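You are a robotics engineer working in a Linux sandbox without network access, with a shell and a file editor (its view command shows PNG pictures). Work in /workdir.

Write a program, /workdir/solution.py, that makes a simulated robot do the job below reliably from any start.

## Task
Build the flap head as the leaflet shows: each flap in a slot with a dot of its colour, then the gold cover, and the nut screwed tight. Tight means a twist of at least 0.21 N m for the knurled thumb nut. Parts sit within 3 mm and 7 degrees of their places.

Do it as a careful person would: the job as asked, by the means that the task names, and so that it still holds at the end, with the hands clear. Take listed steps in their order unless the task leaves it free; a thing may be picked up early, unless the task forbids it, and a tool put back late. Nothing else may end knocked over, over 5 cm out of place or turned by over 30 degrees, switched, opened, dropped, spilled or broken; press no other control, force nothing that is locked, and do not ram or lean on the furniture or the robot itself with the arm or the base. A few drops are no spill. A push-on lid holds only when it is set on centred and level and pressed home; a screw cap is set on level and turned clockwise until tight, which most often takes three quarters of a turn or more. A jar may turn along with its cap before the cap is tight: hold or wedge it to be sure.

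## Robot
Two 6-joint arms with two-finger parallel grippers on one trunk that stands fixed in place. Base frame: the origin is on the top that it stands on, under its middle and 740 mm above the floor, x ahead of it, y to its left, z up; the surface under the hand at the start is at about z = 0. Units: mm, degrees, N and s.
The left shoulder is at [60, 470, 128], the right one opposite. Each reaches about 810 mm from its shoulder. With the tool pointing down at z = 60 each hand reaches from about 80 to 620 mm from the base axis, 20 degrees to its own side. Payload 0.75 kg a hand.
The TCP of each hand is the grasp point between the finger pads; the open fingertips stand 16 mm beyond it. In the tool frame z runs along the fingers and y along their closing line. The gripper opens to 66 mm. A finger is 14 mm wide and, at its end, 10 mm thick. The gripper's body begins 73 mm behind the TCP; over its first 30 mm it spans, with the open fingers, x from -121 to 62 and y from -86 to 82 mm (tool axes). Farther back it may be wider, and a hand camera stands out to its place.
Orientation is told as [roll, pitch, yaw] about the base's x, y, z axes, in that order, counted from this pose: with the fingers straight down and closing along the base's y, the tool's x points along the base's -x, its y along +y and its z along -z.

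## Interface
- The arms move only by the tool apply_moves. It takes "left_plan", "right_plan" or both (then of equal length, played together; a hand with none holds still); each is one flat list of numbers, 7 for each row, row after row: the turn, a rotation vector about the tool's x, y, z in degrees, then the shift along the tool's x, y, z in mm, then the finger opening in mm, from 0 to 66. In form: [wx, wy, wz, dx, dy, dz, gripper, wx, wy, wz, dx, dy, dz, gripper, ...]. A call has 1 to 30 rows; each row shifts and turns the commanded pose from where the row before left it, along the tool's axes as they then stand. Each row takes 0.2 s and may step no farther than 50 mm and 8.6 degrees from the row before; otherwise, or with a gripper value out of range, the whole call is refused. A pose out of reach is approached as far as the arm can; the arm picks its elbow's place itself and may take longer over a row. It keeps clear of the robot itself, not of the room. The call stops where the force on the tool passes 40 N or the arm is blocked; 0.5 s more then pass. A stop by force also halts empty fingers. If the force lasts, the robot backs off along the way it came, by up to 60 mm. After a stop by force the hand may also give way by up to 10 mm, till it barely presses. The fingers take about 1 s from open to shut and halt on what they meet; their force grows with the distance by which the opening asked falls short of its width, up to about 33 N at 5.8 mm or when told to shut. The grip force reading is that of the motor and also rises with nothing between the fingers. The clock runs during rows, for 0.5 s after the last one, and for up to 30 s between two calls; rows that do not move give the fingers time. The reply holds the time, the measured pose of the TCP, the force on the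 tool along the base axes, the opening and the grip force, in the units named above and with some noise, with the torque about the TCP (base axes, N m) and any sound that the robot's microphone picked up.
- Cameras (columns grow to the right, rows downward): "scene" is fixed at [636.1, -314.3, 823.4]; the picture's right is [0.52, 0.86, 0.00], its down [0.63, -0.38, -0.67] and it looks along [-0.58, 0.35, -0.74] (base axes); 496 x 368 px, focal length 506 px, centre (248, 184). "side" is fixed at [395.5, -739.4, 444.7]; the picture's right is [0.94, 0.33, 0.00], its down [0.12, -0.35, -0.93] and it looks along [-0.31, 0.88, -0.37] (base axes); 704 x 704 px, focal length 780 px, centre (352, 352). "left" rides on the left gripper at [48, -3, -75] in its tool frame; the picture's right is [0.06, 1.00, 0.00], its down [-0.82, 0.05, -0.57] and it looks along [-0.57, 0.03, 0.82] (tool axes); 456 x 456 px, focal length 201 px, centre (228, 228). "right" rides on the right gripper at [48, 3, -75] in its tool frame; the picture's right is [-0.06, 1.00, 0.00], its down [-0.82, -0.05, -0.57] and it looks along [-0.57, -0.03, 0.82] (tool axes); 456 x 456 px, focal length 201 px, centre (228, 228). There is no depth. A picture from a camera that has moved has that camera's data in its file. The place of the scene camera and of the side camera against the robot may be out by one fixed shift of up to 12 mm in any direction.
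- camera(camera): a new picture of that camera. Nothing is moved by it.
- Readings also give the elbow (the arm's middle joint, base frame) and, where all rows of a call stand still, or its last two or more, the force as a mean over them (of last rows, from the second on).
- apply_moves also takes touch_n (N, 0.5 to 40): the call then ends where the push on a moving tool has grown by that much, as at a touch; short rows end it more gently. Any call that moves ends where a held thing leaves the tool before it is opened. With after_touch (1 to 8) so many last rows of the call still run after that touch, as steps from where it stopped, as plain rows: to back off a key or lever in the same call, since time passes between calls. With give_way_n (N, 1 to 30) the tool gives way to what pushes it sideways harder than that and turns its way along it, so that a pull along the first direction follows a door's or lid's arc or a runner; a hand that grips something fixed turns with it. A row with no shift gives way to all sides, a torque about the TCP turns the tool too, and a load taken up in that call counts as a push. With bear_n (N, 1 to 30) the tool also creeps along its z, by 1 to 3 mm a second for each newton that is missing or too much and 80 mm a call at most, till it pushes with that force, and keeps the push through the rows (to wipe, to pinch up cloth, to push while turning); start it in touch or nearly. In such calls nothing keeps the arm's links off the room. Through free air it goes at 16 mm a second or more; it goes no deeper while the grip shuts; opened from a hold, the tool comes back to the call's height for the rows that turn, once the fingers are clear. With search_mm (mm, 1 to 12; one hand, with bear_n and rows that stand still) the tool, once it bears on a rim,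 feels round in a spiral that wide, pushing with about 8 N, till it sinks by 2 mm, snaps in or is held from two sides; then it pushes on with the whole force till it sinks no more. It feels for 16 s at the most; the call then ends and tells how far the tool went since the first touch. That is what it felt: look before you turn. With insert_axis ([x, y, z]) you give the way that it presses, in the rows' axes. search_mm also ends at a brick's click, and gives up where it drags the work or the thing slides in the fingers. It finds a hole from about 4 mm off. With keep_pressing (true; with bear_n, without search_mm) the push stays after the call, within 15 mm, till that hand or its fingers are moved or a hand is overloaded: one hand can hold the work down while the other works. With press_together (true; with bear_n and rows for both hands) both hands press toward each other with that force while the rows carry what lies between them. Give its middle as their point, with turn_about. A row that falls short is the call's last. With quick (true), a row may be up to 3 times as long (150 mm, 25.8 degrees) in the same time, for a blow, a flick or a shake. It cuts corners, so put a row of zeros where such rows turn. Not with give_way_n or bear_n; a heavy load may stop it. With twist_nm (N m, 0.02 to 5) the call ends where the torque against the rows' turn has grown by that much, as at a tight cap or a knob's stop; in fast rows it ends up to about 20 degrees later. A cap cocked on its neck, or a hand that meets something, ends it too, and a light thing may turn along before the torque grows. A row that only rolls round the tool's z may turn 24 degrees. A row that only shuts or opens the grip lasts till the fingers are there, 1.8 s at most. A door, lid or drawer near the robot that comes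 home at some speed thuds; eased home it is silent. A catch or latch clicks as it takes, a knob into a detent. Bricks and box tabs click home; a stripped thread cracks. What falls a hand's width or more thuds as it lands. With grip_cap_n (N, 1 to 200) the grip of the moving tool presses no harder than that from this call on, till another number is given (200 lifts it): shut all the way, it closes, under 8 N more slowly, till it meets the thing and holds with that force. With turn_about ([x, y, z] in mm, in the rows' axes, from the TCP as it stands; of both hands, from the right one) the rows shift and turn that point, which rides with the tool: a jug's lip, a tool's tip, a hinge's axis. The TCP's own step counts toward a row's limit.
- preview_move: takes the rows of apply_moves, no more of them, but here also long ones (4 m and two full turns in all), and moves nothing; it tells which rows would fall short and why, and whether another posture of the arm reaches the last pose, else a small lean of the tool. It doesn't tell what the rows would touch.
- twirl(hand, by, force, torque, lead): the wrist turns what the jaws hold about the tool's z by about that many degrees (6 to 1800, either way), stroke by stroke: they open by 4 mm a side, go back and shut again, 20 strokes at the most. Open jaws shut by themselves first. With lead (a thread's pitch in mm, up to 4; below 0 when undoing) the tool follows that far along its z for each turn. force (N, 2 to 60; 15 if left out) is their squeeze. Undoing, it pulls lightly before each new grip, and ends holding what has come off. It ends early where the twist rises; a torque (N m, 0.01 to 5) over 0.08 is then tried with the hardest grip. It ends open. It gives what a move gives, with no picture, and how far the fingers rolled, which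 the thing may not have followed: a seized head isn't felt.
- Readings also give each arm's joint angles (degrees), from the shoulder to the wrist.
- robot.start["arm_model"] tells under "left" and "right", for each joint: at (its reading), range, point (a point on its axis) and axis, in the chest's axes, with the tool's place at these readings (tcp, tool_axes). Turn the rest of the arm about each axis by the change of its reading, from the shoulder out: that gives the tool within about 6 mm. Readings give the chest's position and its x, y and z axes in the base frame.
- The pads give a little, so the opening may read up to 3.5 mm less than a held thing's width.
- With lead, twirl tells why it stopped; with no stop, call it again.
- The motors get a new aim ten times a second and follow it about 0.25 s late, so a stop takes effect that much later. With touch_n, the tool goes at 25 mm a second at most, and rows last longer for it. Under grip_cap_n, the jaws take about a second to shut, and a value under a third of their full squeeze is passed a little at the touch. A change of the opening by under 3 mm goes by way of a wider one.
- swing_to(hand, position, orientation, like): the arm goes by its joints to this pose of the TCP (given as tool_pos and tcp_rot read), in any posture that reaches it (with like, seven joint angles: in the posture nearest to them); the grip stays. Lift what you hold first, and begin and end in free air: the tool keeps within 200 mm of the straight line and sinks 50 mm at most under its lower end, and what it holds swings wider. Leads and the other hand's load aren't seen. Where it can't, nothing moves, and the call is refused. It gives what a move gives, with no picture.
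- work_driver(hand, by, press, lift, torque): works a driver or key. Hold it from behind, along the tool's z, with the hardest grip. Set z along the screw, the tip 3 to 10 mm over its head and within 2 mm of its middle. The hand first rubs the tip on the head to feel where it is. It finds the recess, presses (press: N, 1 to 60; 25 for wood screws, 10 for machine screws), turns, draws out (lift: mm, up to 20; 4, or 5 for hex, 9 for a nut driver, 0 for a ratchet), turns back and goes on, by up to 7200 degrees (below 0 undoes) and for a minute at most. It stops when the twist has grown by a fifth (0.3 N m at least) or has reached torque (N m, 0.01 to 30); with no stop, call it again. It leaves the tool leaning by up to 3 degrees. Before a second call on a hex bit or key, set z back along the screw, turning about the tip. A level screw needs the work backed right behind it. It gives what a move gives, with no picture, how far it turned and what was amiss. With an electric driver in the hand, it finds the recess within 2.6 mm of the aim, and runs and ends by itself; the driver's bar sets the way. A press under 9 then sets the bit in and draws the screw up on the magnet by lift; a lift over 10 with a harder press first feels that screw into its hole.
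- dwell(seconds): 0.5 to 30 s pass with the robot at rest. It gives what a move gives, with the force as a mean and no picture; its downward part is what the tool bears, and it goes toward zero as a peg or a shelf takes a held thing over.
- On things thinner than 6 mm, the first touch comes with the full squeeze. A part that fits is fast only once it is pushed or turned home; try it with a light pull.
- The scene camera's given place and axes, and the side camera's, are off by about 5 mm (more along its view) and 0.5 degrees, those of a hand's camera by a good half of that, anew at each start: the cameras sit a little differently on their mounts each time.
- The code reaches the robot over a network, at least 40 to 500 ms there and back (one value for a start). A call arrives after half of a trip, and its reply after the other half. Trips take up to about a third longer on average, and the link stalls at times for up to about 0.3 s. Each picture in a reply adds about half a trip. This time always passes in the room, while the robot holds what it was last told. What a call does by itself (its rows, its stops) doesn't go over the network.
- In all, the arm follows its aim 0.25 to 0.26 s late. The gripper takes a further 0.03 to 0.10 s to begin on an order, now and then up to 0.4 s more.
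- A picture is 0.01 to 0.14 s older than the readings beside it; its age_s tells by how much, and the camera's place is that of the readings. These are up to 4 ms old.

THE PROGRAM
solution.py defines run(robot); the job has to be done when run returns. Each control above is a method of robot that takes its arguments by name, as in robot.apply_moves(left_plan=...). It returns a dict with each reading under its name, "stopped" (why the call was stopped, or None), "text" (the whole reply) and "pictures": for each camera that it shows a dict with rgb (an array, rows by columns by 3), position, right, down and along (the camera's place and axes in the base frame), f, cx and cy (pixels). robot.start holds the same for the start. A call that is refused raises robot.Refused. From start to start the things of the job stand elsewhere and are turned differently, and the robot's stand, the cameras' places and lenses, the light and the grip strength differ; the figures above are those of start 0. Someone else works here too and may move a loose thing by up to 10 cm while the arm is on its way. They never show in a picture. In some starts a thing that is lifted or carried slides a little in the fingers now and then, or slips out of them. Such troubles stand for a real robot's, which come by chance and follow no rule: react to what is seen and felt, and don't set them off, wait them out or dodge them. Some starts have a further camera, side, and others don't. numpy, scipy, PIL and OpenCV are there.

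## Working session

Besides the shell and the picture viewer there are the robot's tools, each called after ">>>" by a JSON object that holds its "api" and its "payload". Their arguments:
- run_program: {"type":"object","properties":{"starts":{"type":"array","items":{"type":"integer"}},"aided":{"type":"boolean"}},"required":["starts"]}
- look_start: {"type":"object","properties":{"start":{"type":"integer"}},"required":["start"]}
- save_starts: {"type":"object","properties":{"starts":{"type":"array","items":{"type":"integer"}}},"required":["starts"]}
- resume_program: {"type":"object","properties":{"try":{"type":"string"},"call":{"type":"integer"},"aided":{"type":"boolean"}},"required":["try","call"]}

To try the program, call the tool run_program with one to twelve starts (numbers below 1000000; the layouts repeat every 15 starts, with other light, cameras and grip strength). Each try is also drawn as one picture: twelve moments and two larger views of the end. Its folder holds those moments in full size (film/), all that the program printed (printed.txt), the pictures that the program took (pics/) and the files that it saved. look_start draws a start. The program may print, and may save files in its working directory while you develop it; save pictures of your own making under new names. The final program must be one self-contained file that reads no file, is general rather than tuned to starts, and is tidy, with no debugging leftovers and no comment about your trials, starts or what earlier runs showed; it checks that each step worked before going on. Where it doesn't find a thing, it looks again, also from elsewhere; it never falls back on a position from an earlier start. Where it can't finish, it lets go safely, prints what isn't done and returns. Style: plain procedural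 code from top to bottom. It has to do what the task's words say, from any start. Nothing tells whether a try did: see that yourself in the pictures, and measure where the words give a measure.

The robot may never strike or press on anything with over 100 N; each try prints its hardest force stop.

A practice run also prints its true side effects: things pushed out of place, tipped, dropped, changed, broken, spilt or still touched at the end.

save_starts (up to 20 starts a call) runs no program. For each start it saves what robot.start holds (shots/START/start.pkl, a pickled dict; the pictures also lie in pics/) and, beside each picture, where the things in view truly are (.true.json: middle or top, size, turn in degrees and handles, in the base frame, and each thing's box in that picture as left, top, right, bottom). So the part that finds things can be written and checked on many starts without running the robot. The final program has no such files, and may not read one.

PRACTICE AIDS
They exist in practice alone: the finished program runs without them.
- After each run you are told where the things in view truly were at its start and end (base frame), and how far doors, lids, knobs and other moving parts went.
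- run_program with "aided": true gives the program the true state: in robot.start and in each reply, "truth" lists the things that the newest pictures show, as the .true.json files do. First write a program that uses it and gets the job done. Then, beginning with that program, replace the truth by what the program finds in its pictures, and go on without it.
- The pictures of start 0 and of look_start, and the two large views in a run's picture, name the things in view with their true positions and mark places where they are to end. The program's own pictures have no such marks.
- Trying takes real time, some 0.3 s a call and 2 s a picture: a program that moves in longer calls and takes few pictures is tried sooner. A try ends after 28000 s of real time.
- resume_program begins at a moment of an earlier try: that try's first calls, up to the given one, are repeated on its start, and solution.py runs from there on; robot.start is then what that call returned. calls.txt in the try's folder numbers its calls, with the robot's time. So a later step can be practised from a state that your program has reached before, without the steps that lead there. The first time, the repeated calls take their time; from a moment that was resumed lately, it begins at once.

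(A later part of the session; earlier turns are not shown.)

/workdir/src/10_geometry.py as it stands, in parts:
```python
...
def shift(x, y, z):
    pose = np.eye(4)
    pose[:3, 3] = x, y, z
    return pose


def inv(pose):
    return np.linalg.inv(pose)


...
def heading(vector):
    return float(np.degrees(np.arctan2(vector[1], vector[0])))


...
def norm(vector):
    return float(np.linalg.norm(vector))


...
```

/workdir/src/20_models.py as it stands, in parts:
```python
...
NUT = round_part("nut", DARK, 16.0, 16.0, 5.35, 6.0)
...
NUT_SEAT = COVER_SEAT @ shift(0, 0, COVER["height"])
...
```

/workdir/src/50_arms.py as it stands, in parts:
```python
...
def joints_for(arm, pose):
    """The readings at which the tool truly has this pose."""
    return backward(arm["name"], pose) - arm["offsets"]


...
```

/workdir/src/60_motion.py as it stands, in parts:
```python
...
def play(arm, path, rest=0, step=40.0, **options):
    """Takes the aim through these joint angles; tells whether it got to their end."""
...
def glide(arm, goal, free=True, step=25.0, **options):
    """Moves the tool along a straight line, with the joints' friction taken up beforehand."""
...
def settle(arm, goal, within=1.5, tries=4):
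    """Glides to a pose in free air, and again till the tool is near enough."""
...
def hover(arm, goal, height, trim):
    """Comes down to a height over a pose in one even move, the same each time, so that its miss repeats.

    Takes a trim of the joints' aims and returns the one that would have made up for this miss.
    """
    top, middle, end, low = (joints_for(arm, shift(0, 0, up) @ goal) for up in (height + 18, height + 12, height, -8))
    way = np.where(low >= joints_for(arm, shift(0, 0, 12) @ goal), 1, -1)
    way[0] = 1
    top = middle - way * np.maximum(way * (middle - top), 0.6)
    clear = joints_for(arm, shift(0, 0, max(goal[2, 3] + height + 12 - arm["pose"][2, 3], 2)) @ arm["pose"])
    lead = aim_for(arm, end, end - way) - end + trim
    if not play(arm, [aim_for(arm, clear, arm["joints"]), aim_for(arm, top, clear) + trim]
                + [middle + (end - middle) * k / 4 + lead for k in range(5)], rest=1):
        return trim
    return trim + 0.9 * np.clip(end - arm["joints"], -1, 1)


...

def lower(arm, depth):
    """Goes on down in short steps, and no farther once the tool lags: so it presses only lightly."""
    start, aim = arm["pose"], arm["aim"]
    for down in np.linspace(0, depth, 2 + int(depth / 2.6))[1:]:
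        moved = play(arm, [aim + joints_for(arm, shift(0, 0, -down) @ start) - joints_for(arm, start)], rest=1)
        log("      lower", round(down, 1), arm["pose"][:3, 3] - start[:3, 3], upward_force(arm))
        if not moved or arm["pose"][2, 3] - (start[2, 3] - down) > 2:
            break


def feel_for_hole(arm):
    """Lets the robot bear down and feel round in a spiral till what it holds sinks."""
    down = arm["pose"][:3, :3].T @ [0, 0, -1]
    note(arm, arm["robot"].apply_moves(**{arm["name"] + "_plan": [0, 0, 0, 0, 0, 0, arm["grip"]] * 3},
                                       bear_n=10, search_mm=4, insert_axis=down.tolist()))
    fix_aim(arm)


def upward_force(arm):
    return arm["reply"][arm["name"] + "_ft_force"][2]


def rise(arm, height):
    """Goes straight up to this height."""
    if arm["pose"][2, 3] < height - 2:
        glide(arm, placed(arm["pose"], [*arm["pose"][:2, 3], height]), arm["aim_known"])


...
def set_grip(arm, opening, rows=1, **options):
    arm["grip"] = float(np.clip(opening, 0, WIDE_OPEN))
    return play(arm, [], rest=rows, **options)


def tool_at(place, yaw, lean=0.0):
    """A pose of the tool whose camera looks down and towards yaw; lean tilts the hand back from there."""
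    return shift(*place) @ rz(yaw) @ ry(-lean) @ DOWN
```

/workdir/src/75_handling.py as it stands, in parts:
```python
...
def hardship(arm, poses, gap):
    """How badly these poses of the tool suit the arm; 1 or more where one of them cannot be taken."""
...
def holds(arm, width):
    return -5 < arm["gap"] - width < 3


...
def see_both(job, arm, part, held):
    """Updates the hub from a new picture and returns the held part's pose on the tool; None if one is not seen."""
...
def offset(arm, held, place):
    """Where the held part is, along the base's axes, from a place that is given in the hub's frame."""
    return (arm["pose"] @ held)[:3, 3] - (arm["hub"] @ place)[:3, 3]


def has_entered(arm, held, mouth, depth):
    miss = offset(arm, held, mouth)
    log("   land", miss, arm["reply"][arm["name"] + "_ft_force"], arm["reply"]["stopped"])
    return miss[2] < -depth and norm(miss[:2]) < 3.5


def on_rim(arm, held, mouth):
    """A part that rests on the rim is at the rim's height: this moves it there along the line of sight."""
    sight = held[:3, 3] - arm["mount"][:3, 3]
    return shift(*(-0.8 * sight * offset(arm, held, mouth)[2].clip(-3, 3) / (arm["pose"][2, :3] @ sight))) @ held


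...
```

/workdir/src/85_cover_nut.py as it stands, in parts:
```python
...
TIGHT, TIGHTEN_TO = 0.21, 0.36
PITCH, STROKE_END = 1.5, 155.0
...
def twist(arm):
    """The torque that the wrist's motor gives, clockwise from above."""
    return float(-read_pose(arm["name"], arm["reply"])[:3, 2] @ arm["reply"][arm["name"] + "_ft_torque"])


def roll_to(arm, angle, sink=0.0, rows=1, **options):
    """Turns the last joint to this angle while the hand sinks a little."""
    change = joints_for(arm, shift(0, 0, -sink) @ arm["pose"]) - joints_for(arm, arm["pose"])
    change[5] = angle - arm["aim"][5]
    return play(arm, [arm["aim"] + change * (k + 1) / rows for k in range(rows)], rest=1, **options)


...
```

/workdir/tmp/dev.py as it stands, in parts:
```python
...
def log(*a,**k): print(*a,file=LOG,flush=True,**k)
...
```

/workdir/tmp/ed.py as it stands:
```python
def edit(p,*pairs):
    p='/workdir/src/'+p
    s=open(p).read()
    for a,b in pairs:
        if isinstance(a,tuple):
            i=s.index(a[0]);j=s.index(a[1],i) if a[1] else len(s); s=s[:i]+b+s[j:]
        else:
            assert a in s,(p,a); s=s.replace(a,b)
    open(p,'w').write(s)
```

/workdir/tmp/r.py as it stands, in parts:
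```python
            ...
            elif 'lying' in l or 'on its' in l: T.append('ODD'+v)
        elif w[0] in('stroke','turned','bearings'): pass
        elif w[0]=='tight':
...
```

```bash
cd /workdir; cat src/75_handling.py
```

```text
# ---------------------------------------------------------------- picking parts up and setting them in

SLIPS = [(tip, dx, dz) for tip in (0, 6, -6, 12, -12, 18, 25) for dx, dz in ((0, 0), (0, -4), (0, -8), (0, 4), (-4, 0), (4, 0))]


def hardship(arm, poses, gap):
    """How badly these poses of the tool suit the arm; 1 or more where one of them cannot be taken."""
    worst = 0.0
    for pose in poses:
        joints = joints_for(arm, pose)
        worst = max(worst, np.exp(-(clearance(arm, pose, gap) - 6) / 6), np.exp(-(joints[2] - 24) / 7),
                    np.exp(-(spare_angle(joints - [0, 0, joints[2] - 90, 0, 0, 0]) + 1) / 2))
    return worst


def easiest_yaw(arm, place, heights, gap):
    """The yaw at which the upright hand has the most room over a place, and how hard that is."""
    away = heading(place - SHOULDERS[arm["name"]])
    cost, yaw = min((hardship(arm, [tool_at([*place[:2], z], away + yaw) for z in heights], gap) + (yaw / 400) ** 2,
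                     away + yaw) for yaw in range(-165, 166, 15))
    return yaw, cost


def middle_of(thing):
    return carry(thing["pose"], thing["part"]["middle"])


def levelled(thing):
    """A thing's pose as it rests exactly in its stance, about its middle."""
    tilt = STANCES[thing["stance"]][0]
    flat = thing["pose"] @ inv(tilt)
    return shift(*middle_of(thing)) @ rz(heading(flat[:, 0])) @ tilt @ shift(*-thing["part"]["middle"])


def seated_bodies(job, arm):
    """The hub and the flaps in it, as bodies that cover a part of a picture."""
    bodies = [prism(ring(HUB_RADIUS + 7, 12), PLATE_TOP + 20, HUB_TOP + 2)]
    bodies += [carry(seat(slot), block(0, FLAP_LENGTH + 4, PAD_HALF + 4, -3, FLAP_HEIGHT + 3))
               for slot in job["filled"]]
    return [carry(arm["hub"], body) for body in bodies]


def find_part(job, arm, view, part):
    if part is COVER or part is NUT:
        return find_round(view, part)
    return find_flaps(view, part["kind"], seated_bodies(job, arm))


def seek(job, part):
    """Looks for loose parts of a kind, with one hand after the other. Returns an arm and what it found."""
    for chosen in (slice(0, 2), slice(2, None)):
        for arm in sorted(job["arms"], key=lambda arm: arm["parked"]):
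            take_turn(job, arm)
            rise(arm, 135)
            for pose in survey_poses(arm)[chosen]:
                travel(arm, pose)
                things = find_part(job, arm, look(arm), part)
                things = [thing for thing in things if arm["side"] * middle_of(thing)[1] > -20]
                log("seek", part["name"], arm["name"], [(t["stance"], round(float(t["score"]), 2), middle_of(t)) for t in things])
                if things:
                    return arm, things
    return None, []


def see_held(arm, view, part, held):
    """The pose on the tool of the part that it holds, or None if no such part is seen.

    The part may have slid down in the fingers, or tipped about a point just behind them.
    """
    pivot, best, best_score = carry(inv(held), [0, 0, 4]) + [8, 0, 0], None, 0.0
    for tip, dx, dz in SLIPS:
        guess = arm["pose"] @ held @ shift(*pivot) @ ry(tip) @ shift(*(np.array([dx, 0, dz]) - pivot))
        pose, share = fit_outline(view, guess, part["outline"], part["solids"], [6, 4, 3, 2, 2], guess,
                                  [0.7, 3, 0.7, 1.5, 0.5, 1.5], pivot)
        change = as_step(inv(arm["pose"] @ held @ shift(*pivot)) @ pose @ shift(*pivot))
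        score = evidence(view, pose, part["outline"], part["solids"]) - 2 * np.sqrt(norm(change * [1, 0.4, 1, 1, 1, 0.7]))
        if share > 0.45 and score > best_score:
            best, best_score = inv(arm["pose"]) @ pose, score
            if share > 0.8 and norm(change) < 3 and (tip, dx, dz) == SLIPS[0]:
                break
    return best


def holds(arm, width):
    return -5 < arm["gap"] - width < 3


def see_again(view, thing):
    """Refines a thing's pose from a closer picture; tells whether it is still there."""
    part = thing["part"]
    spread = np.r_[np.abs(STANCES[thing["stance"]][0][:3, :3].T @ [1, 1, 3]), 3, 3, 3]
    pose, share = fit_nearby(view, thing["pose"], part["outline"], part["solids"], spread, part["middle"],
                             levelled(thing))
    log("   pick", round(share, 2), as_step(inv(thing["pose"]) @ pose))
    if share > 0.55:
        thing["pose"] = pose
    return share > 0.55


def pick(job, arm, thing, grasp, opening, width):
    """Picks a thing up, watching it on the way down. Returns its pose on the tool, or None."""
    part = thing["part"]
    arm["grip"] = opening
    travel(arm, shift(0, 0, 85) @ levelled(thing) @ grasp)
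    for up, within in ((50, 8), (26, 3), (0, 1.5)):
        settle(arm, shift(0, 0, up) @ levelled(thing) @ grasp, within)
        view = look(arm)
        seen = see_again(view, thing)
        if not seen and up == 50:
            for other in find_part(job, arm, view, part):
                aside = middle_of(other) - middle_of(thing)
                if not seen and other["stance"] == thing["stance"] and norm(aside) < 40:
                    thing["pose"] = shift(*aside) @ thing["pose"] if part is COVER or part is NUT else other["pose"]
                    settle(arm, shift(0, 0, up) @ levelled(thing) @ grasp, within)
                    seen = see_again(look(arm), thing)
        if not seen:
            rise(arm, 125)
            return None
    held = inv(arm["pose"]) @ thing["pose"]
    set_grip(arm, 0, 2)
    log("   gap", arm["gap"], arm["reply"][arm["name"] + "_grasp_force"], as_step(grasp @ held))
    rise(arm, 125)
    centred = shift(0, -carry(held, part["middle"])[1], 0) @ held
    seen = see_held(arm, look(arm), part, centred) if holds(arm, width) else None
    log("   held", None if seen is None else as_step(inv(centred) @ seen), arm["gap"])
    if seen is None:
        put_down(arm, None)
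    return seen


def free_place(arm, grasps):
    """The piece of bare bench, with a yaw, at which these poses of the tool are easiest; and how hard they are."""
    best = np.inf, None
    for pose in survey_poses(arm)[::-1]:
        travel(arm, pose)
        spots = [spot for spot in bare_bench(look(arm), 42) if within_work(spot) and arm["side"] * spot[1] > 0]
        spots.sort(key=lambda spot: norm(spot[:2] - [200, arm["side"] * 210]))
        for rank, spot in enumerate(spots[:600:75]):
            for yaw in range(0, 360, 30):
                place = shift(*spot) @ rz(yaw)
                poses = [shift(0, 0, up) @ place @ grasp for grasp in grasps for up in (0, 100)]
                best = min(best, (hardship(arm, poses, WIDE_OPEN) + 0.01 * rank, place), key=lambda option: option[0])
        log("   free", len(spots), best[0])
        if best[0] < 0.7:
            break
    return best


def put_down(arm, held):
    """Stands what the hand holds on bare bench; held is its pose on the tool, or None if that is not known."""
    rise(arm, 125)
    if arm["grip"] < 1 and arm["gap"] > 2:
        grasp = tool_at((0, 0, 22), 0) if held is None or inv(held)[2, 2] > -0.85 else inv(held)
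        place = free_place(arm, [grasp])[1]
        if place is None:
            place = placed(arm["pose"] @ inv(grasp), [*arm["pose"][:2, 3], 0])
        log("PUT DOWN", place[:3, 3], held is None)
        travel(arm, shift(0, 0, 100) @ place @ grasp)
        settle(arm, shift(0, 0, 45) @ place @ grasp, 3)
        glide(arm, shift(0, 0, -3) @ place @ grasp, False, 4, touch_n=12)
    set_grip(arm, WIDE_OPEN, 4)
    rise(arm, 125)


def see_both(job, arm, part, held):
    """Updates the hub from a new picture and returns the held part's pose on the tool; None if one is not seen."""
    for _ in range(2):
        if not holds(arm, part["width"]):
            break
        view = look(arm)
        seen = see_held(arm, view, part, held)
        if seen is not None:
            view["hidden_by"] = view["hidden_by"] + moved_solids(arm["pose"] @ seen, part["solids"])
            hub, share = fit_hub(job, view, arm["hub"])
            log("   hub", round(share, 2), as_step(shift(0, 0, -HUB_TOP) @ inv(arm["hub"]) @ hub @ shift(0, 0, HUB_TOP)), as_step(inv(held) @ seen))
            if share > 0.5:
                arm["hub"] = hub
                return seen
        log("   BOTH FAILED", seen is None)
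        glide(arm, shift(0, 0, 10) @ arm["pose"] @ shift(-10, 0, 0))
    return None


def offset(arm, held, place):
    """Where the held part is, along the base's axes, from a place that is given in the hub's frame."""
    return (arm["pose"] @ held)[:3, 3] - (arm["hub"] @ place)[:3, 3]


def has_entered(arm, held, mouth, depth):
    miss = offset(arm, held, mouth)
    log("   land", miss, arm["reply"][arm["name"] + "_ft_force"], arm["reply"]["stopped"])
    return miss[2] < -depth and norm(miss[:2]) < 3.5


def on_rim(arm, held, mouth):
    """A part that rests on the rim is at the rim's height: this moves it there along the line of sight."""
    sight = held[:3, 3] - arm["mount"][:3, 3]
    return shift(*(-0.8 * sight * offset(arm, held, mouth)[2].clip(-3, 3) / (arm["pose"][2, :3] @ sight))) @ held


def enter(job, arm, part, held, mouth, depth):
    """Brings the held part in past the pose, in the hub's frame, at which it meets a rim; it can go this deep.

    Returns its pose on the tool, or None if that is no longer known, and whether it went in.
    """
    trim = np.zeros(6)
    if held is not None:
        trim = hover(arm, arm["hub"] @ mouth @ inv(held), 12, trim)
        held = see_both(job, arm, part, held)
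    for attempt, outward in enumerate((0.2, 0.2, 1.0, -0.6, 0.2, 0.2, 0.2)):
        aimed = mouth @ shift(outward, 0, 0)
        if held is None or hardship(arm, [arm["hub"] @ aimed @ inv(held)], arm["gap"]) > 3:
            break
        for _ in range(4):
            trim = hover(arm, arm["hub"] @ aimed @ inv(held), 5, trim)
            log("   hover", offset(arm, held, aimed))
            if norm(offset(arm, held, aimed)[:2]) < 0.45:
                break
        lower(arm, offset(arm, held, mouth)[2] + 7.5)
        if not holds(arm, part["width"]):
            return None, False
        if has_entered(arm, held, mouth, 3):
            return held, True
        if attempt > 3:
            feel_for_hole(arm)
            if holds(arm, part["width"]) and has_entered(arm, held, mouth, depth / 2):
                return held, True
        held = see_both(job, arm, part, held)
        if held is not None and offset(arm, held, mouth)[2] < 5:
            log("   rim", offset(arm, held, mouth), offset(arm, on_rim(arm, held, mouth), mouth))
            held = on_rim(arm, held, mouth)
    return held, False


def push_home(arm, held, home):
    """Pushes the held part down to its place in the hub's frame; returns how far above it the part stays."""
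    nudge(arm, shift(0, 0, -offset(arm, held, home)[2] - 1.5) @ arm["pose"])
    for _ in range(3):
        log("   home", offset(arm, held, home), arm["reply"][arm["name"] + "_ft_force"], arm["reply"]["stopped"])
        if offset(arm, held, home)[2] < 2 or upward_force(arm) > 20:
            break
        nudge(arm, shift(0, 0, -3) @ arm["pose"])
    return offset(arm, held, home)[2]


def view_hub(arm, place):
    """Takes the hand where its camera sees a place on the hub at a slant, from the side."""
    centre, options = arm["hub"][:3, 3], []
    for yaw in range(0, 360, 15):
        pose = tool_at(carry(shift(*centre) @ rz(yaw), [-110, 0, 150]), yaw, 25)
        facing = -carry(rz(yaw), [1, 0, 0])[:2] @ (place - centre)[:2] / max(norm((place - centre)[:2]), 1)
        options.append((hardship(arm, [pose], WIDE_OPEN + 40) + 0.2 * abs(facing - 0.4), yaw, pose))
    rise(arm, 135)
    travel(arm, min(options)[2])


def sits_in_place(job, arm, part, home):
    """Looks whether a part sits at its place in the hub's frame.

    Returns how far above it the part is, or None if its outline is not found, and whether it is there at all.
    """
    view = look(arm)
    hub, share = fit_hub(job, view, arm["hub"])
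    place = (hub if share > 0.5 else arm["hub"]) @ home
    others = moved_solids(shift(0, 0, -2) @ place @ inv(home), hub_scene(job["filled"])[1])
    view["hidden_by"] = view["hidden_by"] + others
    fits = [fit_outline(view, shift(0, 0, up) @ place, part["outline"], part["solids"], [4, 3, 2, 2],
                        shift(0, 0, up) @ place, [1, 1.5, 2, 0.7, 0.7, 1.5], part["middle"]) for up in (0, 5, 10, 16, 23)]
    pose, share = max(fits, key=lambda fit: fit[1] + 0.15 * (fit is fits[0]))
    miss = carry(inv(place) @ pose, part["middle"]) - part["middle"]
    height = miss[2] if share > 0.5 and norm(miss[:2]) < 3 else None
    if height is not None:
        place = pose
    there = shows_pad(view, part["kind"], place) if part["kind"] in NAMES else has_its_colour(view, part, place)
    log("   sits", round(share, 2), miss, turn_of(inv(place) @ pose), there)
    return height, there
```

```bash
cd /workdir; cat src/80_flaps.py src/85_cover_nut.py src/90_run.py
```

```text
# ---------------------------------------------------------------- the flaps

def flap_grasp(lean, spin):
    """The tool's pose in a flap's frame: on the pad, far enough out for the fingers to clear the hub."""
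    depth, sin, cos = 5 - 0.13 * max(lean - 15, 0), np.sin(np.radians(lean)), np.cos(np.radians(lean))
    back = (depth + 11.8 * sin) / (cos - 0.288 * sin)
    return tool_at((12.5 + (11.8 + 0.288 * back) * cos + back * sin, 0, FLAP_HEIGHT - depth), 0, lean) @ rz(spin)


def best_grasp(arm, flap, slot):
    """The cost and the grasp that suit both the place where a flap stands and its slot.

    The camera sees more with the hand unspun, so the spun hand serves where the other cannot.
    """
    options = []
    for spin in (0, 180):
        for lean in range(-15, 31, 5):
            grasp = flap_grasp(lean, spin)
            hard = max(hardship(arm, [shift(0, 0, up) @ flap @ grasp for up in (0, 45, 110)], 30),
                       hardship(arm, [shift(0, 0, up) @ arm["hub"] @ seat(slot) @ grasp for up in (0, 30, 65)], 20))
            options.append((hard + ((lean - 10) / 60) ** 2 + spin / 500, grasp))
    return min(options, key=lambda option: option[0])


def insert_flap(job, arm, part, held, slot):
    """Slides the held flap into its slot and lets go; if it will not go in, it is put down."""
    mouth = shift(0, 0, FLAP_HEIGHT) @ seat(slot)
    spun = inv(held)[0, 0] > 0
    travel(arm, arm["hub"] @ mouth @ shift(-55 * spun, 0, 35 + 10 * spun) @ inv(held))
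    held, entered = enter(job, arm, part, see_both(job, arm, part, held), mouth, FLAP_HEIGHT)
    if not entered or push_home(arm, held, seat(slot)) > 18:
        put_down(arm, held)
        return False
    set_grip(arm, 21, 2)
    rise(arm, 125)
    set_grip(arm, WIDE_OPEN)
    return True


def press_flap(arm, slot):
    """Presses a flap that sticks in its slot down with the shut fingers, on its root."""
    root = carry(arm["hub"] @ seat(slot), [NECK_START, 0, FLAP_HEIGHT + 17])
    yaw = easiest_yaw(arm, root, (root[2], 150), 0)[0]
    arm["grip"] = 0.0
    travel(arm, tool_at(root + [0, 0, 50], yaw))
    settle(arm, tool_at(root + [0, 0, 30], yaw))
    glide(arm, tool_at(root - [0, 0, 5], yaw), False, 5, touch_n=20)
    rise(arm, 135)
    set_grip(arm, WIDE_OPEN, 4)


def flap_is_in(job, arm, part, slot):
    """Looks whether a flap is in this slot, and sees that it is all the way down."""
    height, there = sits_in_place(job, arm, part, seat(slot))
    if there and height is not None and height < 3:
        return True
    view_hub(arm, carry(arm["hub"] @ seat(slot), PAD_MIDDLE))
    height, there_too = sits_in_place(job, arm, part, seat(slot))
    if (there or there_too) and (height is None or height > 3):
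        log("PRESS")
        press_flap(arm, slot)
    return there or there_too


def fit_flap(job, slot):
    part = FLAPS[job["colours"][slot]]
    for _ in range(6):
        arm, flaps = seek(job, part)
        flaps = [flap for flap in flaps if flap["stance"] == "upright"]
        if not flaps:
            return False
        (cost, grasp), flap = min(((best_grasp(arm, levelled(flap), slot), flap) for flap in flaps),
                                  key=lambda option: option[0][0] - option[1]["score"])
        log("SLOT", slot, part["name"], middle_of(flap), "cost", round(cost, 2), as_step(inv(DOWN) @ grasp)[:3])
        held = pick(job, arm, flap, grasp, 32, part["width"])
        if held is not None and insert_flap(job, arm, part, held, slot) and flap_is_in(job, arm, part, slot):
            job["filled"].append(slot)
            return True
    return False


# ---------------------------------------------------------------- the cover and the nut

TIGHT, TIGHTEN_TO = 0.21, 0.36
PITCH, STROKE_END = 1.5, 155.0


def fetch_round(job, part, height, opening):
    """Picks the cover or the nut up by its rim. Returns the arm and the part's pose on its tool."""
    for _ in range(4):
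        arm, things = seek(job, part)
        if not things:
            break
        thing = things[0]
        yaw, cost = easiest_yaw(arm, middle_of(thing), (height, height + 100), opening)
        thing["pose"] = thing["pose"] @ rz(yaw - heading(thing["pose"][:, 0]))
        log("FETCH", part["name"], middle_of(thing), "cost", round(cost, 2))
        held = pick(job, arm, thing, tool_at((0, 0, height), 0), opening, part["width"])
        if held is not None:
            return arm, held
    return None, None


def over_stud(job, part, height, opening, depth):
    """Fetches the cover or the nut and sets it on the stud's tip.

    Returns the arm, or None, and the part's pose on the tool as if it were not turned on the hub.
    """
    for _ in range(4):
        arm, held = fetch_round(job, part, height, opening)
        if held is None:
            break
        yaw = easiest_yaw(arm, arm["hub"][:3, 3], (95, 160), WIDE_OPEN)[0]
        turned = rz(yaw - heading(arm["hub"][:, 0]))
        mouth = shift(0, 0, STUD_TOP) @ turned
        travel(arm, arm["hub"] @ mouth @ shift(part["width"] / 2 + 8, 0, 28) @ inv(held))
        held, entered = enter(job, arm, part, see_both(job, arm, part, held), mouth, depth)
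        if entered:
            return arm, held @ inv(turned)
        put_down(arm, held)
    return None, None


def fit_cover(job):
    arm, held = over_stud(job, COVER, 19.0, WIDE_OPEN, STUD_TOP - COVER_SEAT[2, 3])
    if arm is None:
        return False
    push_home(arm, held, COVER_SEAT)
    set_grip(arm, WIDE_OPEN, 2)
    rise(arm, 135)
    height = sits_in_place(job, arm, COVER, COVER_SEAT)
    job["covered"] = True
    return True


def twist(arm):
    """The torque that the wrist's motor gives, clockwise from above."""
    return float(-read_pose(arm["name"], arm["reply"])[:3, 2] @ arm["reply"][arm["name"] + "_ft_torque"])


def roll_to(arm, angle, sink=0.0, rows=1, **options):
    """Turns the last joint to this angle while the hand sinks a little."""
    change = joints_for(arm, shift(0, 0, -sink) @ arm["pose"]) - joints_for(arm, arm["pose"])
    change[5] = angle - arm["aim"][5]
    return play(arm, [arm["aim"] + change * (k + 1) / rows for k in range(rows)], rest=1, **options)


def grip_nut_anew(arm, angle, height):
    """Opens, rolls back to this angle and shuts round the nut. Returns the friction of the wrist."""
    set_grip(arm, 48)
    roll_to(arm, angle, arm["pose"][2, 3] - height - 2)
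    friction = abs(twist(arm))
    settle(arm, arm["hub"] @ inv(placed(arm["hub"], [0, 0, 0]))
           @ tool_at((0, 0, height), heading(-arm["pose"][:, 0])), 2.0, 3)
    set_grip(arm, 0)
    return friction


def screw_nut(arm):
    """Runs the nut down stroke by stroke and tightens it. Returns the greatest twist that it took."""
    frictions, greatest = [], 0.0
    free = roll_to(arm, STROKE_END, 2, 30, twist_nm=0.15)
    for _ in range(14):
        frictions.append(grip_nut_anew(arm, -STROKE_END if free else -30, NUT_SEAT[2, 3] + 22 + 1.5 * free))
        log("   stroke", free, arm["pose"][:3, 3], arm["gap"], frictions[-1])
        if not holds(arm, NUT["width"]):
            break
        if free:
            free = roll_to(arm, STROKE_END, PITCH, 90, twist_nm=0.15)
            log("   turned", arm["joints"][5], twist(arm), arm["pose"][:3, 3], arm["reply"]["stopped"])
            continue
        for _ in range(30):
            roll_to(arm, arm["aim"][5] + 1.5)
            greatest = max(greatest, twist(arm) - np.median(frictions))
            if greatest > TIGHTEN_TO:
                break
        log("   tight", arm["joints"][5], greatest, np.median(frictions))
        if greatest > TIGHT + 0.05:
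            break
        free, greatest = True, 0.0
    set_grip(arm, 48)
    rise(arm, 140)
    return greatest


def fit_nut(job):
    arm, held = over_stud(job, NUT, 21.5, 48, 6)
    if arm is None:
        return False
    glide(arm, arm["hub"] @ shift(0, 0, STUD_TOP - 9) @ inv(held), False, 4)
    greatest = screw_nut(arm)
    height = sits_in_place(job, arm, NUT, NUT_SEAT)
    view_hub(arm, arm["hub"][:3, 3])
    height = sits_in_place(job, arm, NUT, NUT_SEAT)
    height = sits_in_place(job, arm, COVER, COVER_SEAT)
    return greatest > TIGHT


# ---------------------------------------------------------------- the job

def build(job):
    """Does the leaflet's steps in their order. Returns what is not done, or None."""
    for arm in job["arms"]:
        if not find_bearings(job, arm):
            return "anything: the hub was not found"
        log("bearings", arm["name"], arm["offsets"], as_step(arm["hub"])[2:5], job["colours"])
    for colour in NAMES:
        for slot in range(9):
            if job["colours"][slot] == colour and not fit_flap(job, slot):
                return f"{9 - len(job['filled'])} of the flaps, the cover and the nut"
    if not fit_cover(job):
        return "the cover and the nut"
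    if not fit_nut(job):
        return "the nut"
    return None


def run(robot):
    job = {"arms": [make_arm(robot, name) for name in ("left", "right")], "turn": None, "readings": [],
           "filled": [], "covered": False}
    missing = build(job)
    for arm in job["arms"]:
        park(arm)
    print("Not done: " + missing if missing else "The flap head is built and its nut is tight.")
```

View /workdir/start0/pics/000_side.png

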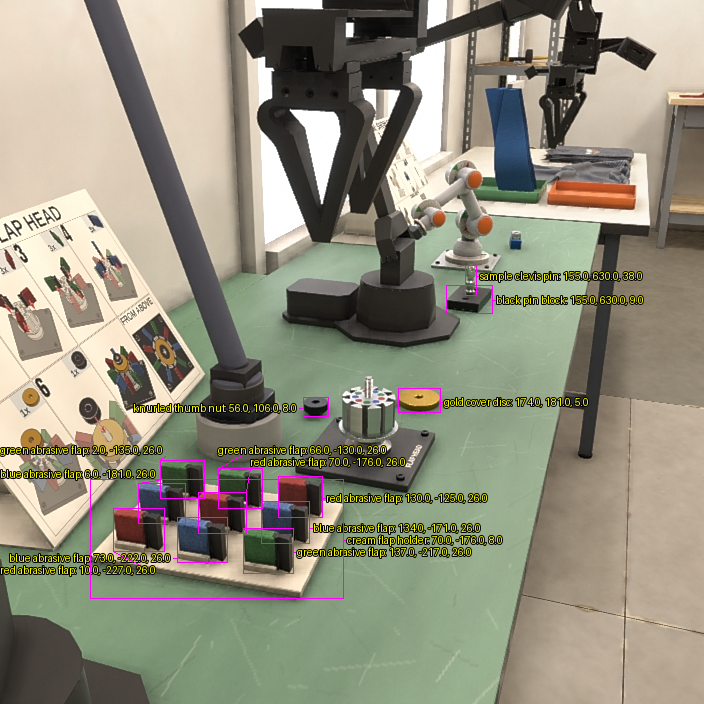

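```bash
cd /workdir; ls runs; grep -n -A40 "FETCH nut" runs/021_start9/log.txt | cut -c1-220 | tail -75
```

```text
002_start7
003_start0
004_start0
005_start0
005_start5
005_start9
006_start0
007_start0
008_start1
008_start10
008_start12
008_start4
008_start7
008_start9
009_start0
010_start0
011_start0
012_start0
013_start0
014_start0
015_start0
016_start0
017_start0
018_start0
018_start3
018_start7
019_start1
019_start2
019_start3
019_start4
019_start5
019_start7
020_start1
020_start10
020_start2
020_start4
020_start6
020_start7
020_start8
020_start9
021_start1
021_start2
021_start9
022_start9
288:FETCH nut [ 73.25 219.72  13.4 ] cost 0.01
289-      [view 99 t=629]   pick 0.88 [ 0.02  0.04 -0.   -0.78 -2.13 -0.87]
290-      [view 100 t=631]   pick 0.95 [-0.18  0.27  0.   -0.19  0.32 -1.46]
291-      [view 101 t=636]   pick 0.91 [ 0.23  0.2   0.   -0.4  -0.11 -0.18]
292-   gap 31.3 21.5 [-0.59  0.98  0.01 -5.11 -2.44 -2.82]
293-      [view 102 t=640]   held [-0.05  0.39  0.01  0.03 -0.04 -1.05] 31.3
294-      [view 103 t=645]   hub 0.77 [-0.23  0.15 -0.02  0.23  0.11 -0.29] [-0.12  0.32  0.04 -0.31 -0.14  0.4 ]
295-      [view 104 t=649]   hub 0.76 [ 0.16 -0.05 -0.07 -0.26 -0.28  1.17] [ 0.14 -1.17 -0.02  0.53  0.11 -0.65]
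296-   hover [-1.24 -0.69  5.36]
297-   hover [1.78 0.65 3.95]
298-   hover [-1.87 -0.79  3.19]
299-   hover [ 0.25 -0.07  5.82]
300-      lower 2.2 [ 0.2  -0.48 -2.39] 4.0
301-      lower 4.4 [-0.08  0.19 -4.66] 2.0
302-      lower 6.7 [ 0.02  0.19 -6.29] 2.3
303-      lower 8.9 [ 0.41  0.09 -8.88] 2.8
304-      lower 11.1 [  0.24  -0.23 -11.19] 2.8
305-      lower 13.3 [  0.34  -0.14 -13.61] 4.7
306-   land [ 0.57 -0.39 -7.78] [-0.5, 1.3, 4.7] None
307-   fix aim after: stopped in row 18 (left hand): the torque grew by the amount asked; the commanded pose is now the measured one
308-   stroke False [110.01  66.05 106.84] 30.8 0.10154681786024947
309-   tight 14.805982918817065 0.057609543851418615 0.10154681786024947
310-   stroke True [108.9   67.15 108.35] 30.9 0.12234541652609668
311-   turned 154.45604553552047 0.1476244923493125 [108.78  67.86 108.13] None
312-   stroke True [108.26  65.2  110.29] 31.3 0.10303865737843872
313-   turned 154.47856991564464 0.15687934259513878 [110.03  65.52 109.83] None
314-   stroke True [108.9   66.39 108.59] 30.2 0.13500084023504663
315-   turned 154.28805673982708 0.1094677269740787 [109.62  66.58 106.78] None
316-   stroke True [108.33  64.28 109.  ] 31.1 0.08191949972173848
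317-   turned 154.2047627991246 0.1669001603017632 [110.38  65.   106.88] None
318-   stroke True [108.09  65.28 109.93] 30.5 0.08148068752040928
319-   turned 153.7034523192983 0.13327647177975055 [109.52  66.15 109.73] None
320-   stroke True [107.87  63.46 110.53] 31.0 0.09962493921891928
321-   turned 153.7017833434293 0.1496088332134142 [109.27  66.68 109.11] None
322-   stroke True [109.89  69.89 109.2 ] 31.3 0.07480962779033995
323-   fix aim after: stopped in row 23 (left hand): the held thing left the tool; the commanded pose is now the measured one
324-   turned 124.08445240099033 0.07599710344724075 [131.6   63.12 110.41] None
325-   fix aim after: stopped in row 18 (left hand): the force on the tool passed its limit at 50 N (the readings are from after the stop); the commanded pose is now the measured one
326-   fix aim after: stopped in row 4 (left hand): the force on the tool passed its limit at 44 N (the readings are from after the stop); the commanded pose is now the measured one
327-   stroke False [146.38  90.28 104.48] 0.0 0.05556120214063511
328-      [view 105 t=995]   sits 0.0 [0. 0. 0.] [0. 0. 0.] False
```

```bash
cd /workdir; ls runs/021_start9; tail -42 runs/021_start9/calls.txt | cut -c1-260
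```

```text
calls.txt
film
film.png
log.txt
pics
printed.txt
solution.py
views.pkl
516 877.9 s apply_moves
517 879.1 s apply_moves
518 880.2 s apply_moves
519 889.7 s apply_moves
520 896.4 s apply_moves
521 903.2 s apply_moves
522 904.0 s apply_moves
523 905.3 s apply_moves
524 912.1 s apply_moves
525 914.4 s apply_moves
526 915.6 s apply_moves
527 916.9 s apply_moves
528 918.1 s apply_moves
529 920.1 s apply_moves
530 929.6 s apply_moves
531 936.3 s apply_moves
532 943.0 s apply_moves
533 943.8 s apply_moves
534 945.8 s apply_moves
535 952.4 s apply_moves
536 954.7 s apply_moves
537 956.0 s apply_moves
538 957.2 s apply_moves
539 958.5 s apply_moves
540 959.8 s apply_moves
541 966.5 s apply_moves
542 973.1 s apply_moves
543 979.9 s apply_moves
544 980.8 s swing_to
545 982.3 s apply_moves
546 986.5 s apply_moves
547 987.4 s swing_to
548 989.3 s apply_moves
549 990.1 s swing_to
550 991.9 s apply_moves
551 993.3 s apply_moves
552 994.8 s apply_moves
553 994.9 s camera
554 998.8 s apply_moves
555 999.0 s camera
556 1001.9 s camera
557 1007.7 s apply_moves
```

```bash
cd /workdir; for r in runs/021_start1 runs/021_start2 runs/020_start*; do echo == $r; grep -A60 "FETCH nut" $r/log.txt | grep -E "stroke|turned|tight|fix aim" | cut -c1-150 | tail -7; done
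```

```text
== runs/021_start1
   turned 153.1572631712708 0.1538075913761409 [151.41  67.5  108.67] None
   stroke True [151.27  67.92 110.1 ] 31.0 0.08899181141213076
   fix aim after: stopped in row 15 (left hand): the held thing left the tool; the commanded pose is now the measured one
   turned 97.658570399646 0.11735911802677779 [174.08  70.57 107.34] None
   fix aim after: stopped in row 15 (left hand): the force on the tool passed its limit at 56 N (the readings are from after the stop); the commanded 
   fix aim after: stopped in row 4 (left hand): the force on the tool passed its limit at 42 N (the readings are from after the stop); the commanded p
   stroke False [170.95  97.21 101.83] 0.0 0.06090382367962729
== runs/021_start2
   turned 153.4918670176239 0.18851120072100322 [161.37  17.23 106.69] None
   stroke True [158.99  17.48 108.37] 31.1 0.13071075069580632
   turned 153.71541816509998 0.14411912837292032 [160.46  17.96 107.56] None
   stroke True [158.97  16.64 109.38] 30.4 0.09756680535503333
   fix aim after: stopped in row 25 (left hand): the torque grew by the amount asked; the commanded pose is now the measured one
   turned 30.863387751754313 0.5231449074441377 [160.    20.34 108.38] None
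   stroke False [160.19  18.37 106.2 ] 31.1 0.11868181511537595
== runs/020_start1
   stroke True [151.67  68.52 108.41] 30.7 0.0999656286875901
   turned 154.08874778484284 0.13113421729286204 [151.95  68.93 107.79] None
   stroke True [151.53  68.53 107.98] 31.1 0.10950548736617607
   fix aim after: stopped in row 24 (left hand): the torque grew by the amount asked; the commanded pose is now the measured one
   turned 27.390094315681726 0.1790196592121448 [151.85  70.1  107.41] None
   stroke False [150.95  70.05 106.1 ] 30.5 0.10909445985706781
   tight -20.2095154850052 0.4315181918790556 0.10929997361162194
== runs/020_start10
   stroke True [ 91.17  65.33 109.47] 31.0 0.17367347581810344
   turned 154.8814113453839 0.10144946448001259 [ 92.08  65.64 108.35] None
   stroke True [ 90.66  64.81 110.  ] 30.3 0.09727693796157742
   fix aim after: stopped in row 6 (left hand): the torque grew by the amount asked; the commanded pose is now the measured one
   turned 66.87900613174014 -0.03993264468752301 [ 93.4   67.99 109.26] None
   stroke False [ 91.86  66.3  108.14] 31.0 0.09481275317135061
   tight -28.627580015776594 0.41525048473697906 0.114318010396747
== runs/020_start2
== runs/020_start4
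   stroke True [101.9   67.13 109.63] 31.2 0.1290855073692255
   turned 153.44526263039944 0.12817338130932301 [103.7   67.54 108.92] None
   stroke True [102.5   68.32 109.23] 30.0 0.11938075792452983
   fix aim after: stopped in row 27 (left hand): the torque grew by the amount asked; the commanded pose is now the measured one
   turned 35.99626571398918 0.5895671193931277 [102.98  70.01 108.37] None
   stroke False [103.82  67.23 107.8 ] 30.5 0.139823083230366
   tight -26.51012200081898 0.4898780476813369 0.12039733459154711
== runs/020_start6
   stroke True [154.69  74.66 109.74] 31.2 0.11571579888743033
   turned 154.16577160666918 0.1334140156903808 [153.68  74.43 108.5 ] None
   stroke True [154.2   73.18 110.44] 30.1 0.1192676842203543
   fix aim after: stopped in row 19 (left hand): the torque grew by the amount asked; the commanded pose is now the measured one
   turned 10.684778977664223 0.2701736193775574 [154.5   73.57 109.64] None
   stroke False [154.57  73.83 107.13] 29.8 0.12176417519417587
   tight -23.510127616577396 0.4071455919642115 0.11765864604931653
== runs/020_start7
   stroke True [146.71 -67.5  108.69] 30.5 0.0991593530777145
   turned 155.31024761252672 0.13213536802054981 [146.38 -67.52 107.79] None
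   stroke True [147.1  -67.42 108.41] 30.8 0.07007627419815327
   fix aim after: stopped in row 30 (right hand): the torque grew by the amount asked; the commanded pose is now the measured one
   turned 50.90134063154153 -0.05082183346358608 [144.41 -69.13 107.37] None
   stroke False [146.3  -67.72 107.71] 30.4 0.11034215718479301
   tight -20.072630227721223 0.41533449689875046 0.08461781363793389
== runs/020_start8
   stroke True [161.4   73.79 109.45] 31.1 0.0732943240634854
   turned 153.28587252048075 0.10726516198928461 [161.08  73.75 107.98] None
   stroke True [160.85  71.32 108.78] 30.0 0.13585361436372587
   fix aim after: stopped in row 26 (left hand): the torque grew by the amount asked; the commanded pose is now the measured one
   turned 34.29591419826493 0.31913000820099247 [162.07  75.32 108.37] None
   stroke False [163.41  71.01 108.07] 30.6 0.09402889015572313
   tight -27.81502024834554 0.4891338402915514 0.12618597282855948
== runs/020_start9
```

```bash
cd /workdir; cat > tmp/tl2.py <<'E'
import sys,glob,re
def nums(s): return [float(x) for x in re.findall(r'-?\d+\.?\d*(?:e-?\d+)?',s)]
for f in sorted(glob.glob(f'/workdir/runs/{sys.argv[1]}_*/log.txt')):
    steps=[];h=None
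    for l in open(f):
        l=re.sub(r' *\[view \d+ t=\d+\]','',l).strip();w=l.split()
        if not w: continue
        n=nums(l)
        if w[0]=='hover': h=n;steps=[]
        if w[0]=='lower': steps.append('%.1f/%.0f'%(n[0]+n[3],n[4]))
        if w[0]=='land' and steps:
            print('%s h%.1f z%5.1f'%('OK ' if n[2]<-3 else 'BAD',h[2],n[2]),' '.join(steps)); steps=[]
E
python tmp/tl2.py 021 | sort | cut -c1-90
```

```text
BAD h-0.8 z -0.8 2.2/8
BAD h1.3 z -0.1 1.7/4 3.1/9
BAD h1.5 z  1.4 2.0/4
BAD h11.8 z  9.9 2.0/3 3.0/3
BAD h2.0 z  1.7 2.1/4
BAD h2.0 z -3.0 0.0/3 -0.1/3 2.1/2
BAD h2.4 z  2.4 2.5/2
BAD h2.4 z -2.1 0.8/2 1.6/3 2.7/3
BAD h2.5 z -2.0 1.4/2 1.4/6 3.0/5
BAD h2.7 z  0.1 0.3/4 2.5/8
BAD h3.3 z -0.8 -0.2/3 0.4/3 2.5/6
BAD h3.4 z  0.5 -0.1/3 1.5/6 3.7/8
BAD h3.6 z -1.0 0.4/3 1.0/4 2.1/4
BAD h3.7 z -1.0 1.9/2 1.4/3 2.0/3
BAD h4.0 z  0.2 -0.3/3 0.8/7 3.1/8
BAD h4.2 z  0.8 0.0/3 1.3/7 3.6/8
BAD h4.2 z  0.9 0.5/3 1.9/3 3.8/2
BAD h4.2 z  1.6 0.8/3 2.1/2
BAD h4.3 z  4.1 2.2/1
BAD h4.4 z  1.0 -0.6/4 1.5/9 3.8/10
BAD h4.7 z  4.5 2.2/2
BAD h4.9 z  1.3 0.3/4 1.4/6 3.9/10
BAD h4.9 z -2.2 1.8/3 0.8/3 0.7/1 2.8/6
BAD h5.2 z -1.3 -1.0/1 0.3/3 1.4/6 3.6/10
BAD h5.3 z -0.1 -0.3/3 -0.0/3 2.4/10
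BAD h5.5 z -0.5 1.0/2 1.8/3 0.7/3 2.7/2
BAD h5.9 z  1.8 -0.9/2 0.8/3 2.6/6
BAD h6.0 z  2.7 0.0/1 1.7/2 3.5/2
BAD h6.6 z  2.1 0.5/3 1.0/3 2.4/4
BAD h7.5 z  5.6 1.0/3 3.2/4
BAD h9.4 z -0.7 1.9/4 1.7/2 1.0/3 0.3/2 2.1/3
BAD h9.6 z -0.0 0.5/3 -1.9/2 -1.0/2 1.4/2 2.7/5
OK  h2.5 z -4.1 -0.5/4 1.9/3 1.9/5 3.4/3
OK  h2.8 z -8.0 -0.6/3 -0.7/3 -0.0/2 -0.5/3
OK  h3.2 z -5.4 -1.2/2 -2.5/0 -0.4/2 0.7/1 2.1/3
OK  h4.0 z -7.1 1.1/3 -0.0/3 1.2/2 1.2/2 0.3/2
OK  h4.6 z -6.7 0.7/3 1.9/7 1.7/5 1.6/4 0.7/4
OK  h4.7 z -6.7 0.8/3 1.5/4 -0.5/3 0.7/3 0.8/3
OK  h4.7 z -7.3 -0.0/4 -1.0/5 -0.1/4 1.1/5 0.3/3
OK  h4.7 z -7.9 -2.8/2 -3.1/4 -2.2/-1 0.1/4 -0.4/3
OK  h4.7 z -7.9 0.0/3 -0.5/2 -0.5/4 1.1/5 -0.4/4
OK  h4.9 z -6.9 0.8/4 -0.9/0 0.8/4 0.9/3 0.5/3
OK  h4.9 z -7.0 -1.4/3 0.3/3 -0.4/2 -0.1/3 0.5/3
OK  h4.9 z -7.3 1.1/3 1.1/4 1.9/7 0.1/3 0.2/2
OK  h5.0 z -5.9 0.2/3 0.6/2 -0.0/4 1.2/4 1.7/4
OK  h5.0 z -6.2 0.6/2 0.6/3 1.3/4 1.0/3 1.3/2
OK  h5.0 z -6.4 0.2/3 0.4/3 -0.0/2 1.1/4 1.1/3
OK  h5.1 z -6.0 0.7/3 0.5/4 0.9/5 0.2/3 1.5/9
OK  h5.4 z -6.9 0.5/3 0.2/4 -0.6/3 0.1/4 0.6/3
OK  h5.6 z -7.3 0.1/3 -0.3/4 0.3/2 0.5/3 -0.2/4 0.2/3
OK  h5.8 z -3.3 0.2/3 1.1/2 1.0/3 1.8/6 2.0/4
OK  h5.8 z -7.8 -0.2/4 -0.3/2 0.4/2 0.0/3 -0.1/3 -0.3/5
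OK  h6.1 z -7.7 0.8/3 0.3/2 1.5/3 1.0/3 0.8/4 -0.2/3
OK  h6.2 z -9.5 -1.7/3 -0.5/2 -1.2/5 0.6/10 -2.2/4 -2.0/5
OK  h6.3 z -6.5 -0.8/4 0.0/4 0.1/4 0.3/4 0.0/5 0.9/4
OK  h6.5 z -7.7 -2.3/-0 -1.6/-1 -0.1/2 1.8/4 0.4/4 -0.2/3
OK  h6.5 z -8.3 -0.3/3 0.1/2 0.1/4 -0.1/3 -0.7/3 -0.8/3
OK  h6.6 z -6.1 0.0/4 0.6/3 -0.6/4 0.0/4 -0.2/4 1.5/3
OK  h6.8 z -8.3 -0.3/4 0.4/4 0.0/3 0.2/3 1.4/4 -0.8/2
OK  h6.8 z -9.4 -1.6/3 -2.6/4 -1.9/3 -0.9/3 -1.0/4 -2.0/3
OK  h7.0 z -6.4 -1.7/2 0.2/2 1.0/2 1.6/1 1.5/3 1.2/2
OK  h7.3 z -8.6 -0.9/3 -0.3/4 -1.0/2 -2.9/2 -0.7/2 -1.2/3
OK  h8.3 z -7.2 -3.6/-0 -1.9/1 0.3/2 1.2/2 0.0/2 0.2/3 0.3/3
```

```bash
cd /workdir; cat > tmp/e.py <<'E'
from ed import edit
edit('60_motion.py',
 ('''    Takes a trim of the joints' aims and returns the one that would have made up for this miss.
''','''    The trim is added to the joints' aims. Returns what the joints still lack.
'''),
 ('''rest=1):
        return trim
    return trim + 0.9 * np.clip(end - arm["joints"], -1, 1)''','''rest=1):
        return np.zeros(6)
    return np.clip(end - arm["joints"], -1, 1)'''),
 (('def lower(arm, depth):','def feel_for_hole'),'''def lower(arm, depth):
    """Goes on down in short steps, so that it presses only lightly on what it meets; tells whether it met something."""
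    start, aim, forces = arm["pose"], arm["aim"], [upward_force(arm)]
    for down in np.linspace(0, depth, 2 + int(depth / 2.6))[1:]:
        moved = play(arm, [aim + joints_for(arm, shift(0, 0, -down) @ start) - joints_for(arm, start)], rest=1)
        log("      lower", round(down, 1), arm["pose"][:3, 3] - start[:3, 3], upward_force(arm))
        lag = arm["pose"][2, 3] - (start[2, 3] - down)
        if not moved or lag > max(2, 4.3 - 0.7 * (upward_force(arm) - np.median(forces))):
            return True
        forces.append(upward_force(arm))
    return False


'''))
edit('75_handling.py',
 (('    trim = np.zeros(6)\n','def push_home'),'''    trim = np.zeros(6)
    if held is not None:
        trim = 0.7 * hover(arm, arm["hub"] @ mouth @ inv(held), 12, trim)
        held = see_both(job, arm, part, held)
    for attempt, outward in enumerate((-0.2, -0.2, 0.4, -0.8, -0.2, 0.2, -0.4)):
        aimed = mouth @ shift(outward, 0, 0)
        if held is None or hardship(arm, [arm["hub"] @ aimed @ inv(held)], arm["gap"]) > 3:
            break
        for tolerance in (0.4, 0.45, 0.5, 0.6, 0.7):
            trim = trim + 0.5 * hover(arm, arm["hub"] @ aimed @ inv(held), 6, trim)
            log("   hover", offset(arm, held, aimed))
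            if norm(offset(arm, held, aimed)[:2]) < tolerance:
                break
        touched = lower(arm, offset(arm, held, mouth)[2] + 8)
        if not holds(arm, part["width"]):
            return None, False
        if has_entered(arm, held, mouth, 3):
            return held, True
        if attempt > 3:
            feel_for_hole(arm)
            if holds(arm, part["width"]) and has_entered(arm, held, mouth, depth / 2):
                return held, True
        held = see_both(job, arm, part, held)
        if held is not None and touched and offset(arm, held, mouth)[2] < 5:
            log("   rim", offset(arm, held, mouth), offset(arm, on_rim(arm, held, mouth), mouth))
            held = on_rim(arm, held, mouth)
    return held, False


'''))
edit('85_cover_nut.py',
 (('def grip_nut_anew','def fit_nut'),'''def over_nut(arm, height):
    """The upright tool on the stud's axis, rolled as it is now."""
    return tool_at(arm["hub"][:3, 3] + [0, 0, height], heading(-arm["pose"][:, 0]))


def grip_nut_anew(arm, angle, height):
    """Opens, rolls back to this angle and shuts round the nut. Returns the friction of the wrist."""
    set_grip(arm, 48)
    if norm((arm["pose"] - arm["hub"])[:2, 3]) > 6:
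        log("   OFF CENTRE")
        rise(arm, height + 30)
        settle(arm, over_nut(arm, height + 30), 2.0)
        glide(arm, over_nut(arm, height + 2))
    roll_to(arm, angle, arm["pose"][2, 3] - height - 2)
    friction = abs(twist(arm))
    settle(arm, over_nut(arm, height), 2.0, 3)
    set_grip(arm, 0)
    return friction


def run_down(arm, friction):
    """Turns the nut through one stroke, in short pieces. Tells whether it still runs freely."""
    while arm["aim"][5] < STROKE_END - 1:
        angle = min(arm["aim"][5] + 31, STROKE_END)
        done = roll_to(arm, angle, PITCH * 31 / 360, 10, twist_nm=0.15)
        log("      turned", round(arm["joints"][5]), round(twist(arm), 2), arm["pose"][:3, 3], arm["gap"])
        if not done or twist(arm) > friction + 0.13:
            return False
    return True


def tighten(arm, friction):
    """Turns on in small steps till the nut resists enough. Returns the greatest twist that it took."""
    greatest = 0.0
    for _ in range(30):
        if greatest > TIGHTEN_TO or not roll_to(arm, arm["aim"][5] + 1.5):
            break
        greatest = max(greatest, twist(arm) - friction)
    log("   tight", arm["joints"][5], greatest, friction)
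    return greatest


def screw_nut(arm):
    """Runs the nut down stroke by stroke and tightens it; tells whether it is tight."""
    frictions, tight = [], False
    free = run_down(arm, 0.12)
    for _ in range(16):
        frictions.append(grip_nut_anew(arm, -STROKE_END if free else -30, NUT_SEAT[2, 3] + 22 + 1.5 * free))
        log("   stroke", free, arm["pose"][:3, 3], arm["gap"], frictions[-1])
        if not holds(arm, NUT["width"]):
            break
        if free:
            free = run_down(arm, np.median(frictions))
        elif tighten(arm, np.median(frictions)) > TIGHT + 0.05:
            tight = True
            break
        else:
            free = True
    set_grip(arm, 48)
    rise(arm, 140)
    return tight


'''),
 ('greatest = screw_nut(arm)','tight = screw_nut(arm)'),('return greatest > TIGHT','return tight'))
E
cd tmp && python e.py && cd .. && sed -i "s/elif w\[0\] in('stroke','turned','bearings')/elif w[0] in('stroke','turned','bearings','free')/" tmp/r.py && tmp/build.sh tmp/dev.py
```

```text
1645 solution.py
```

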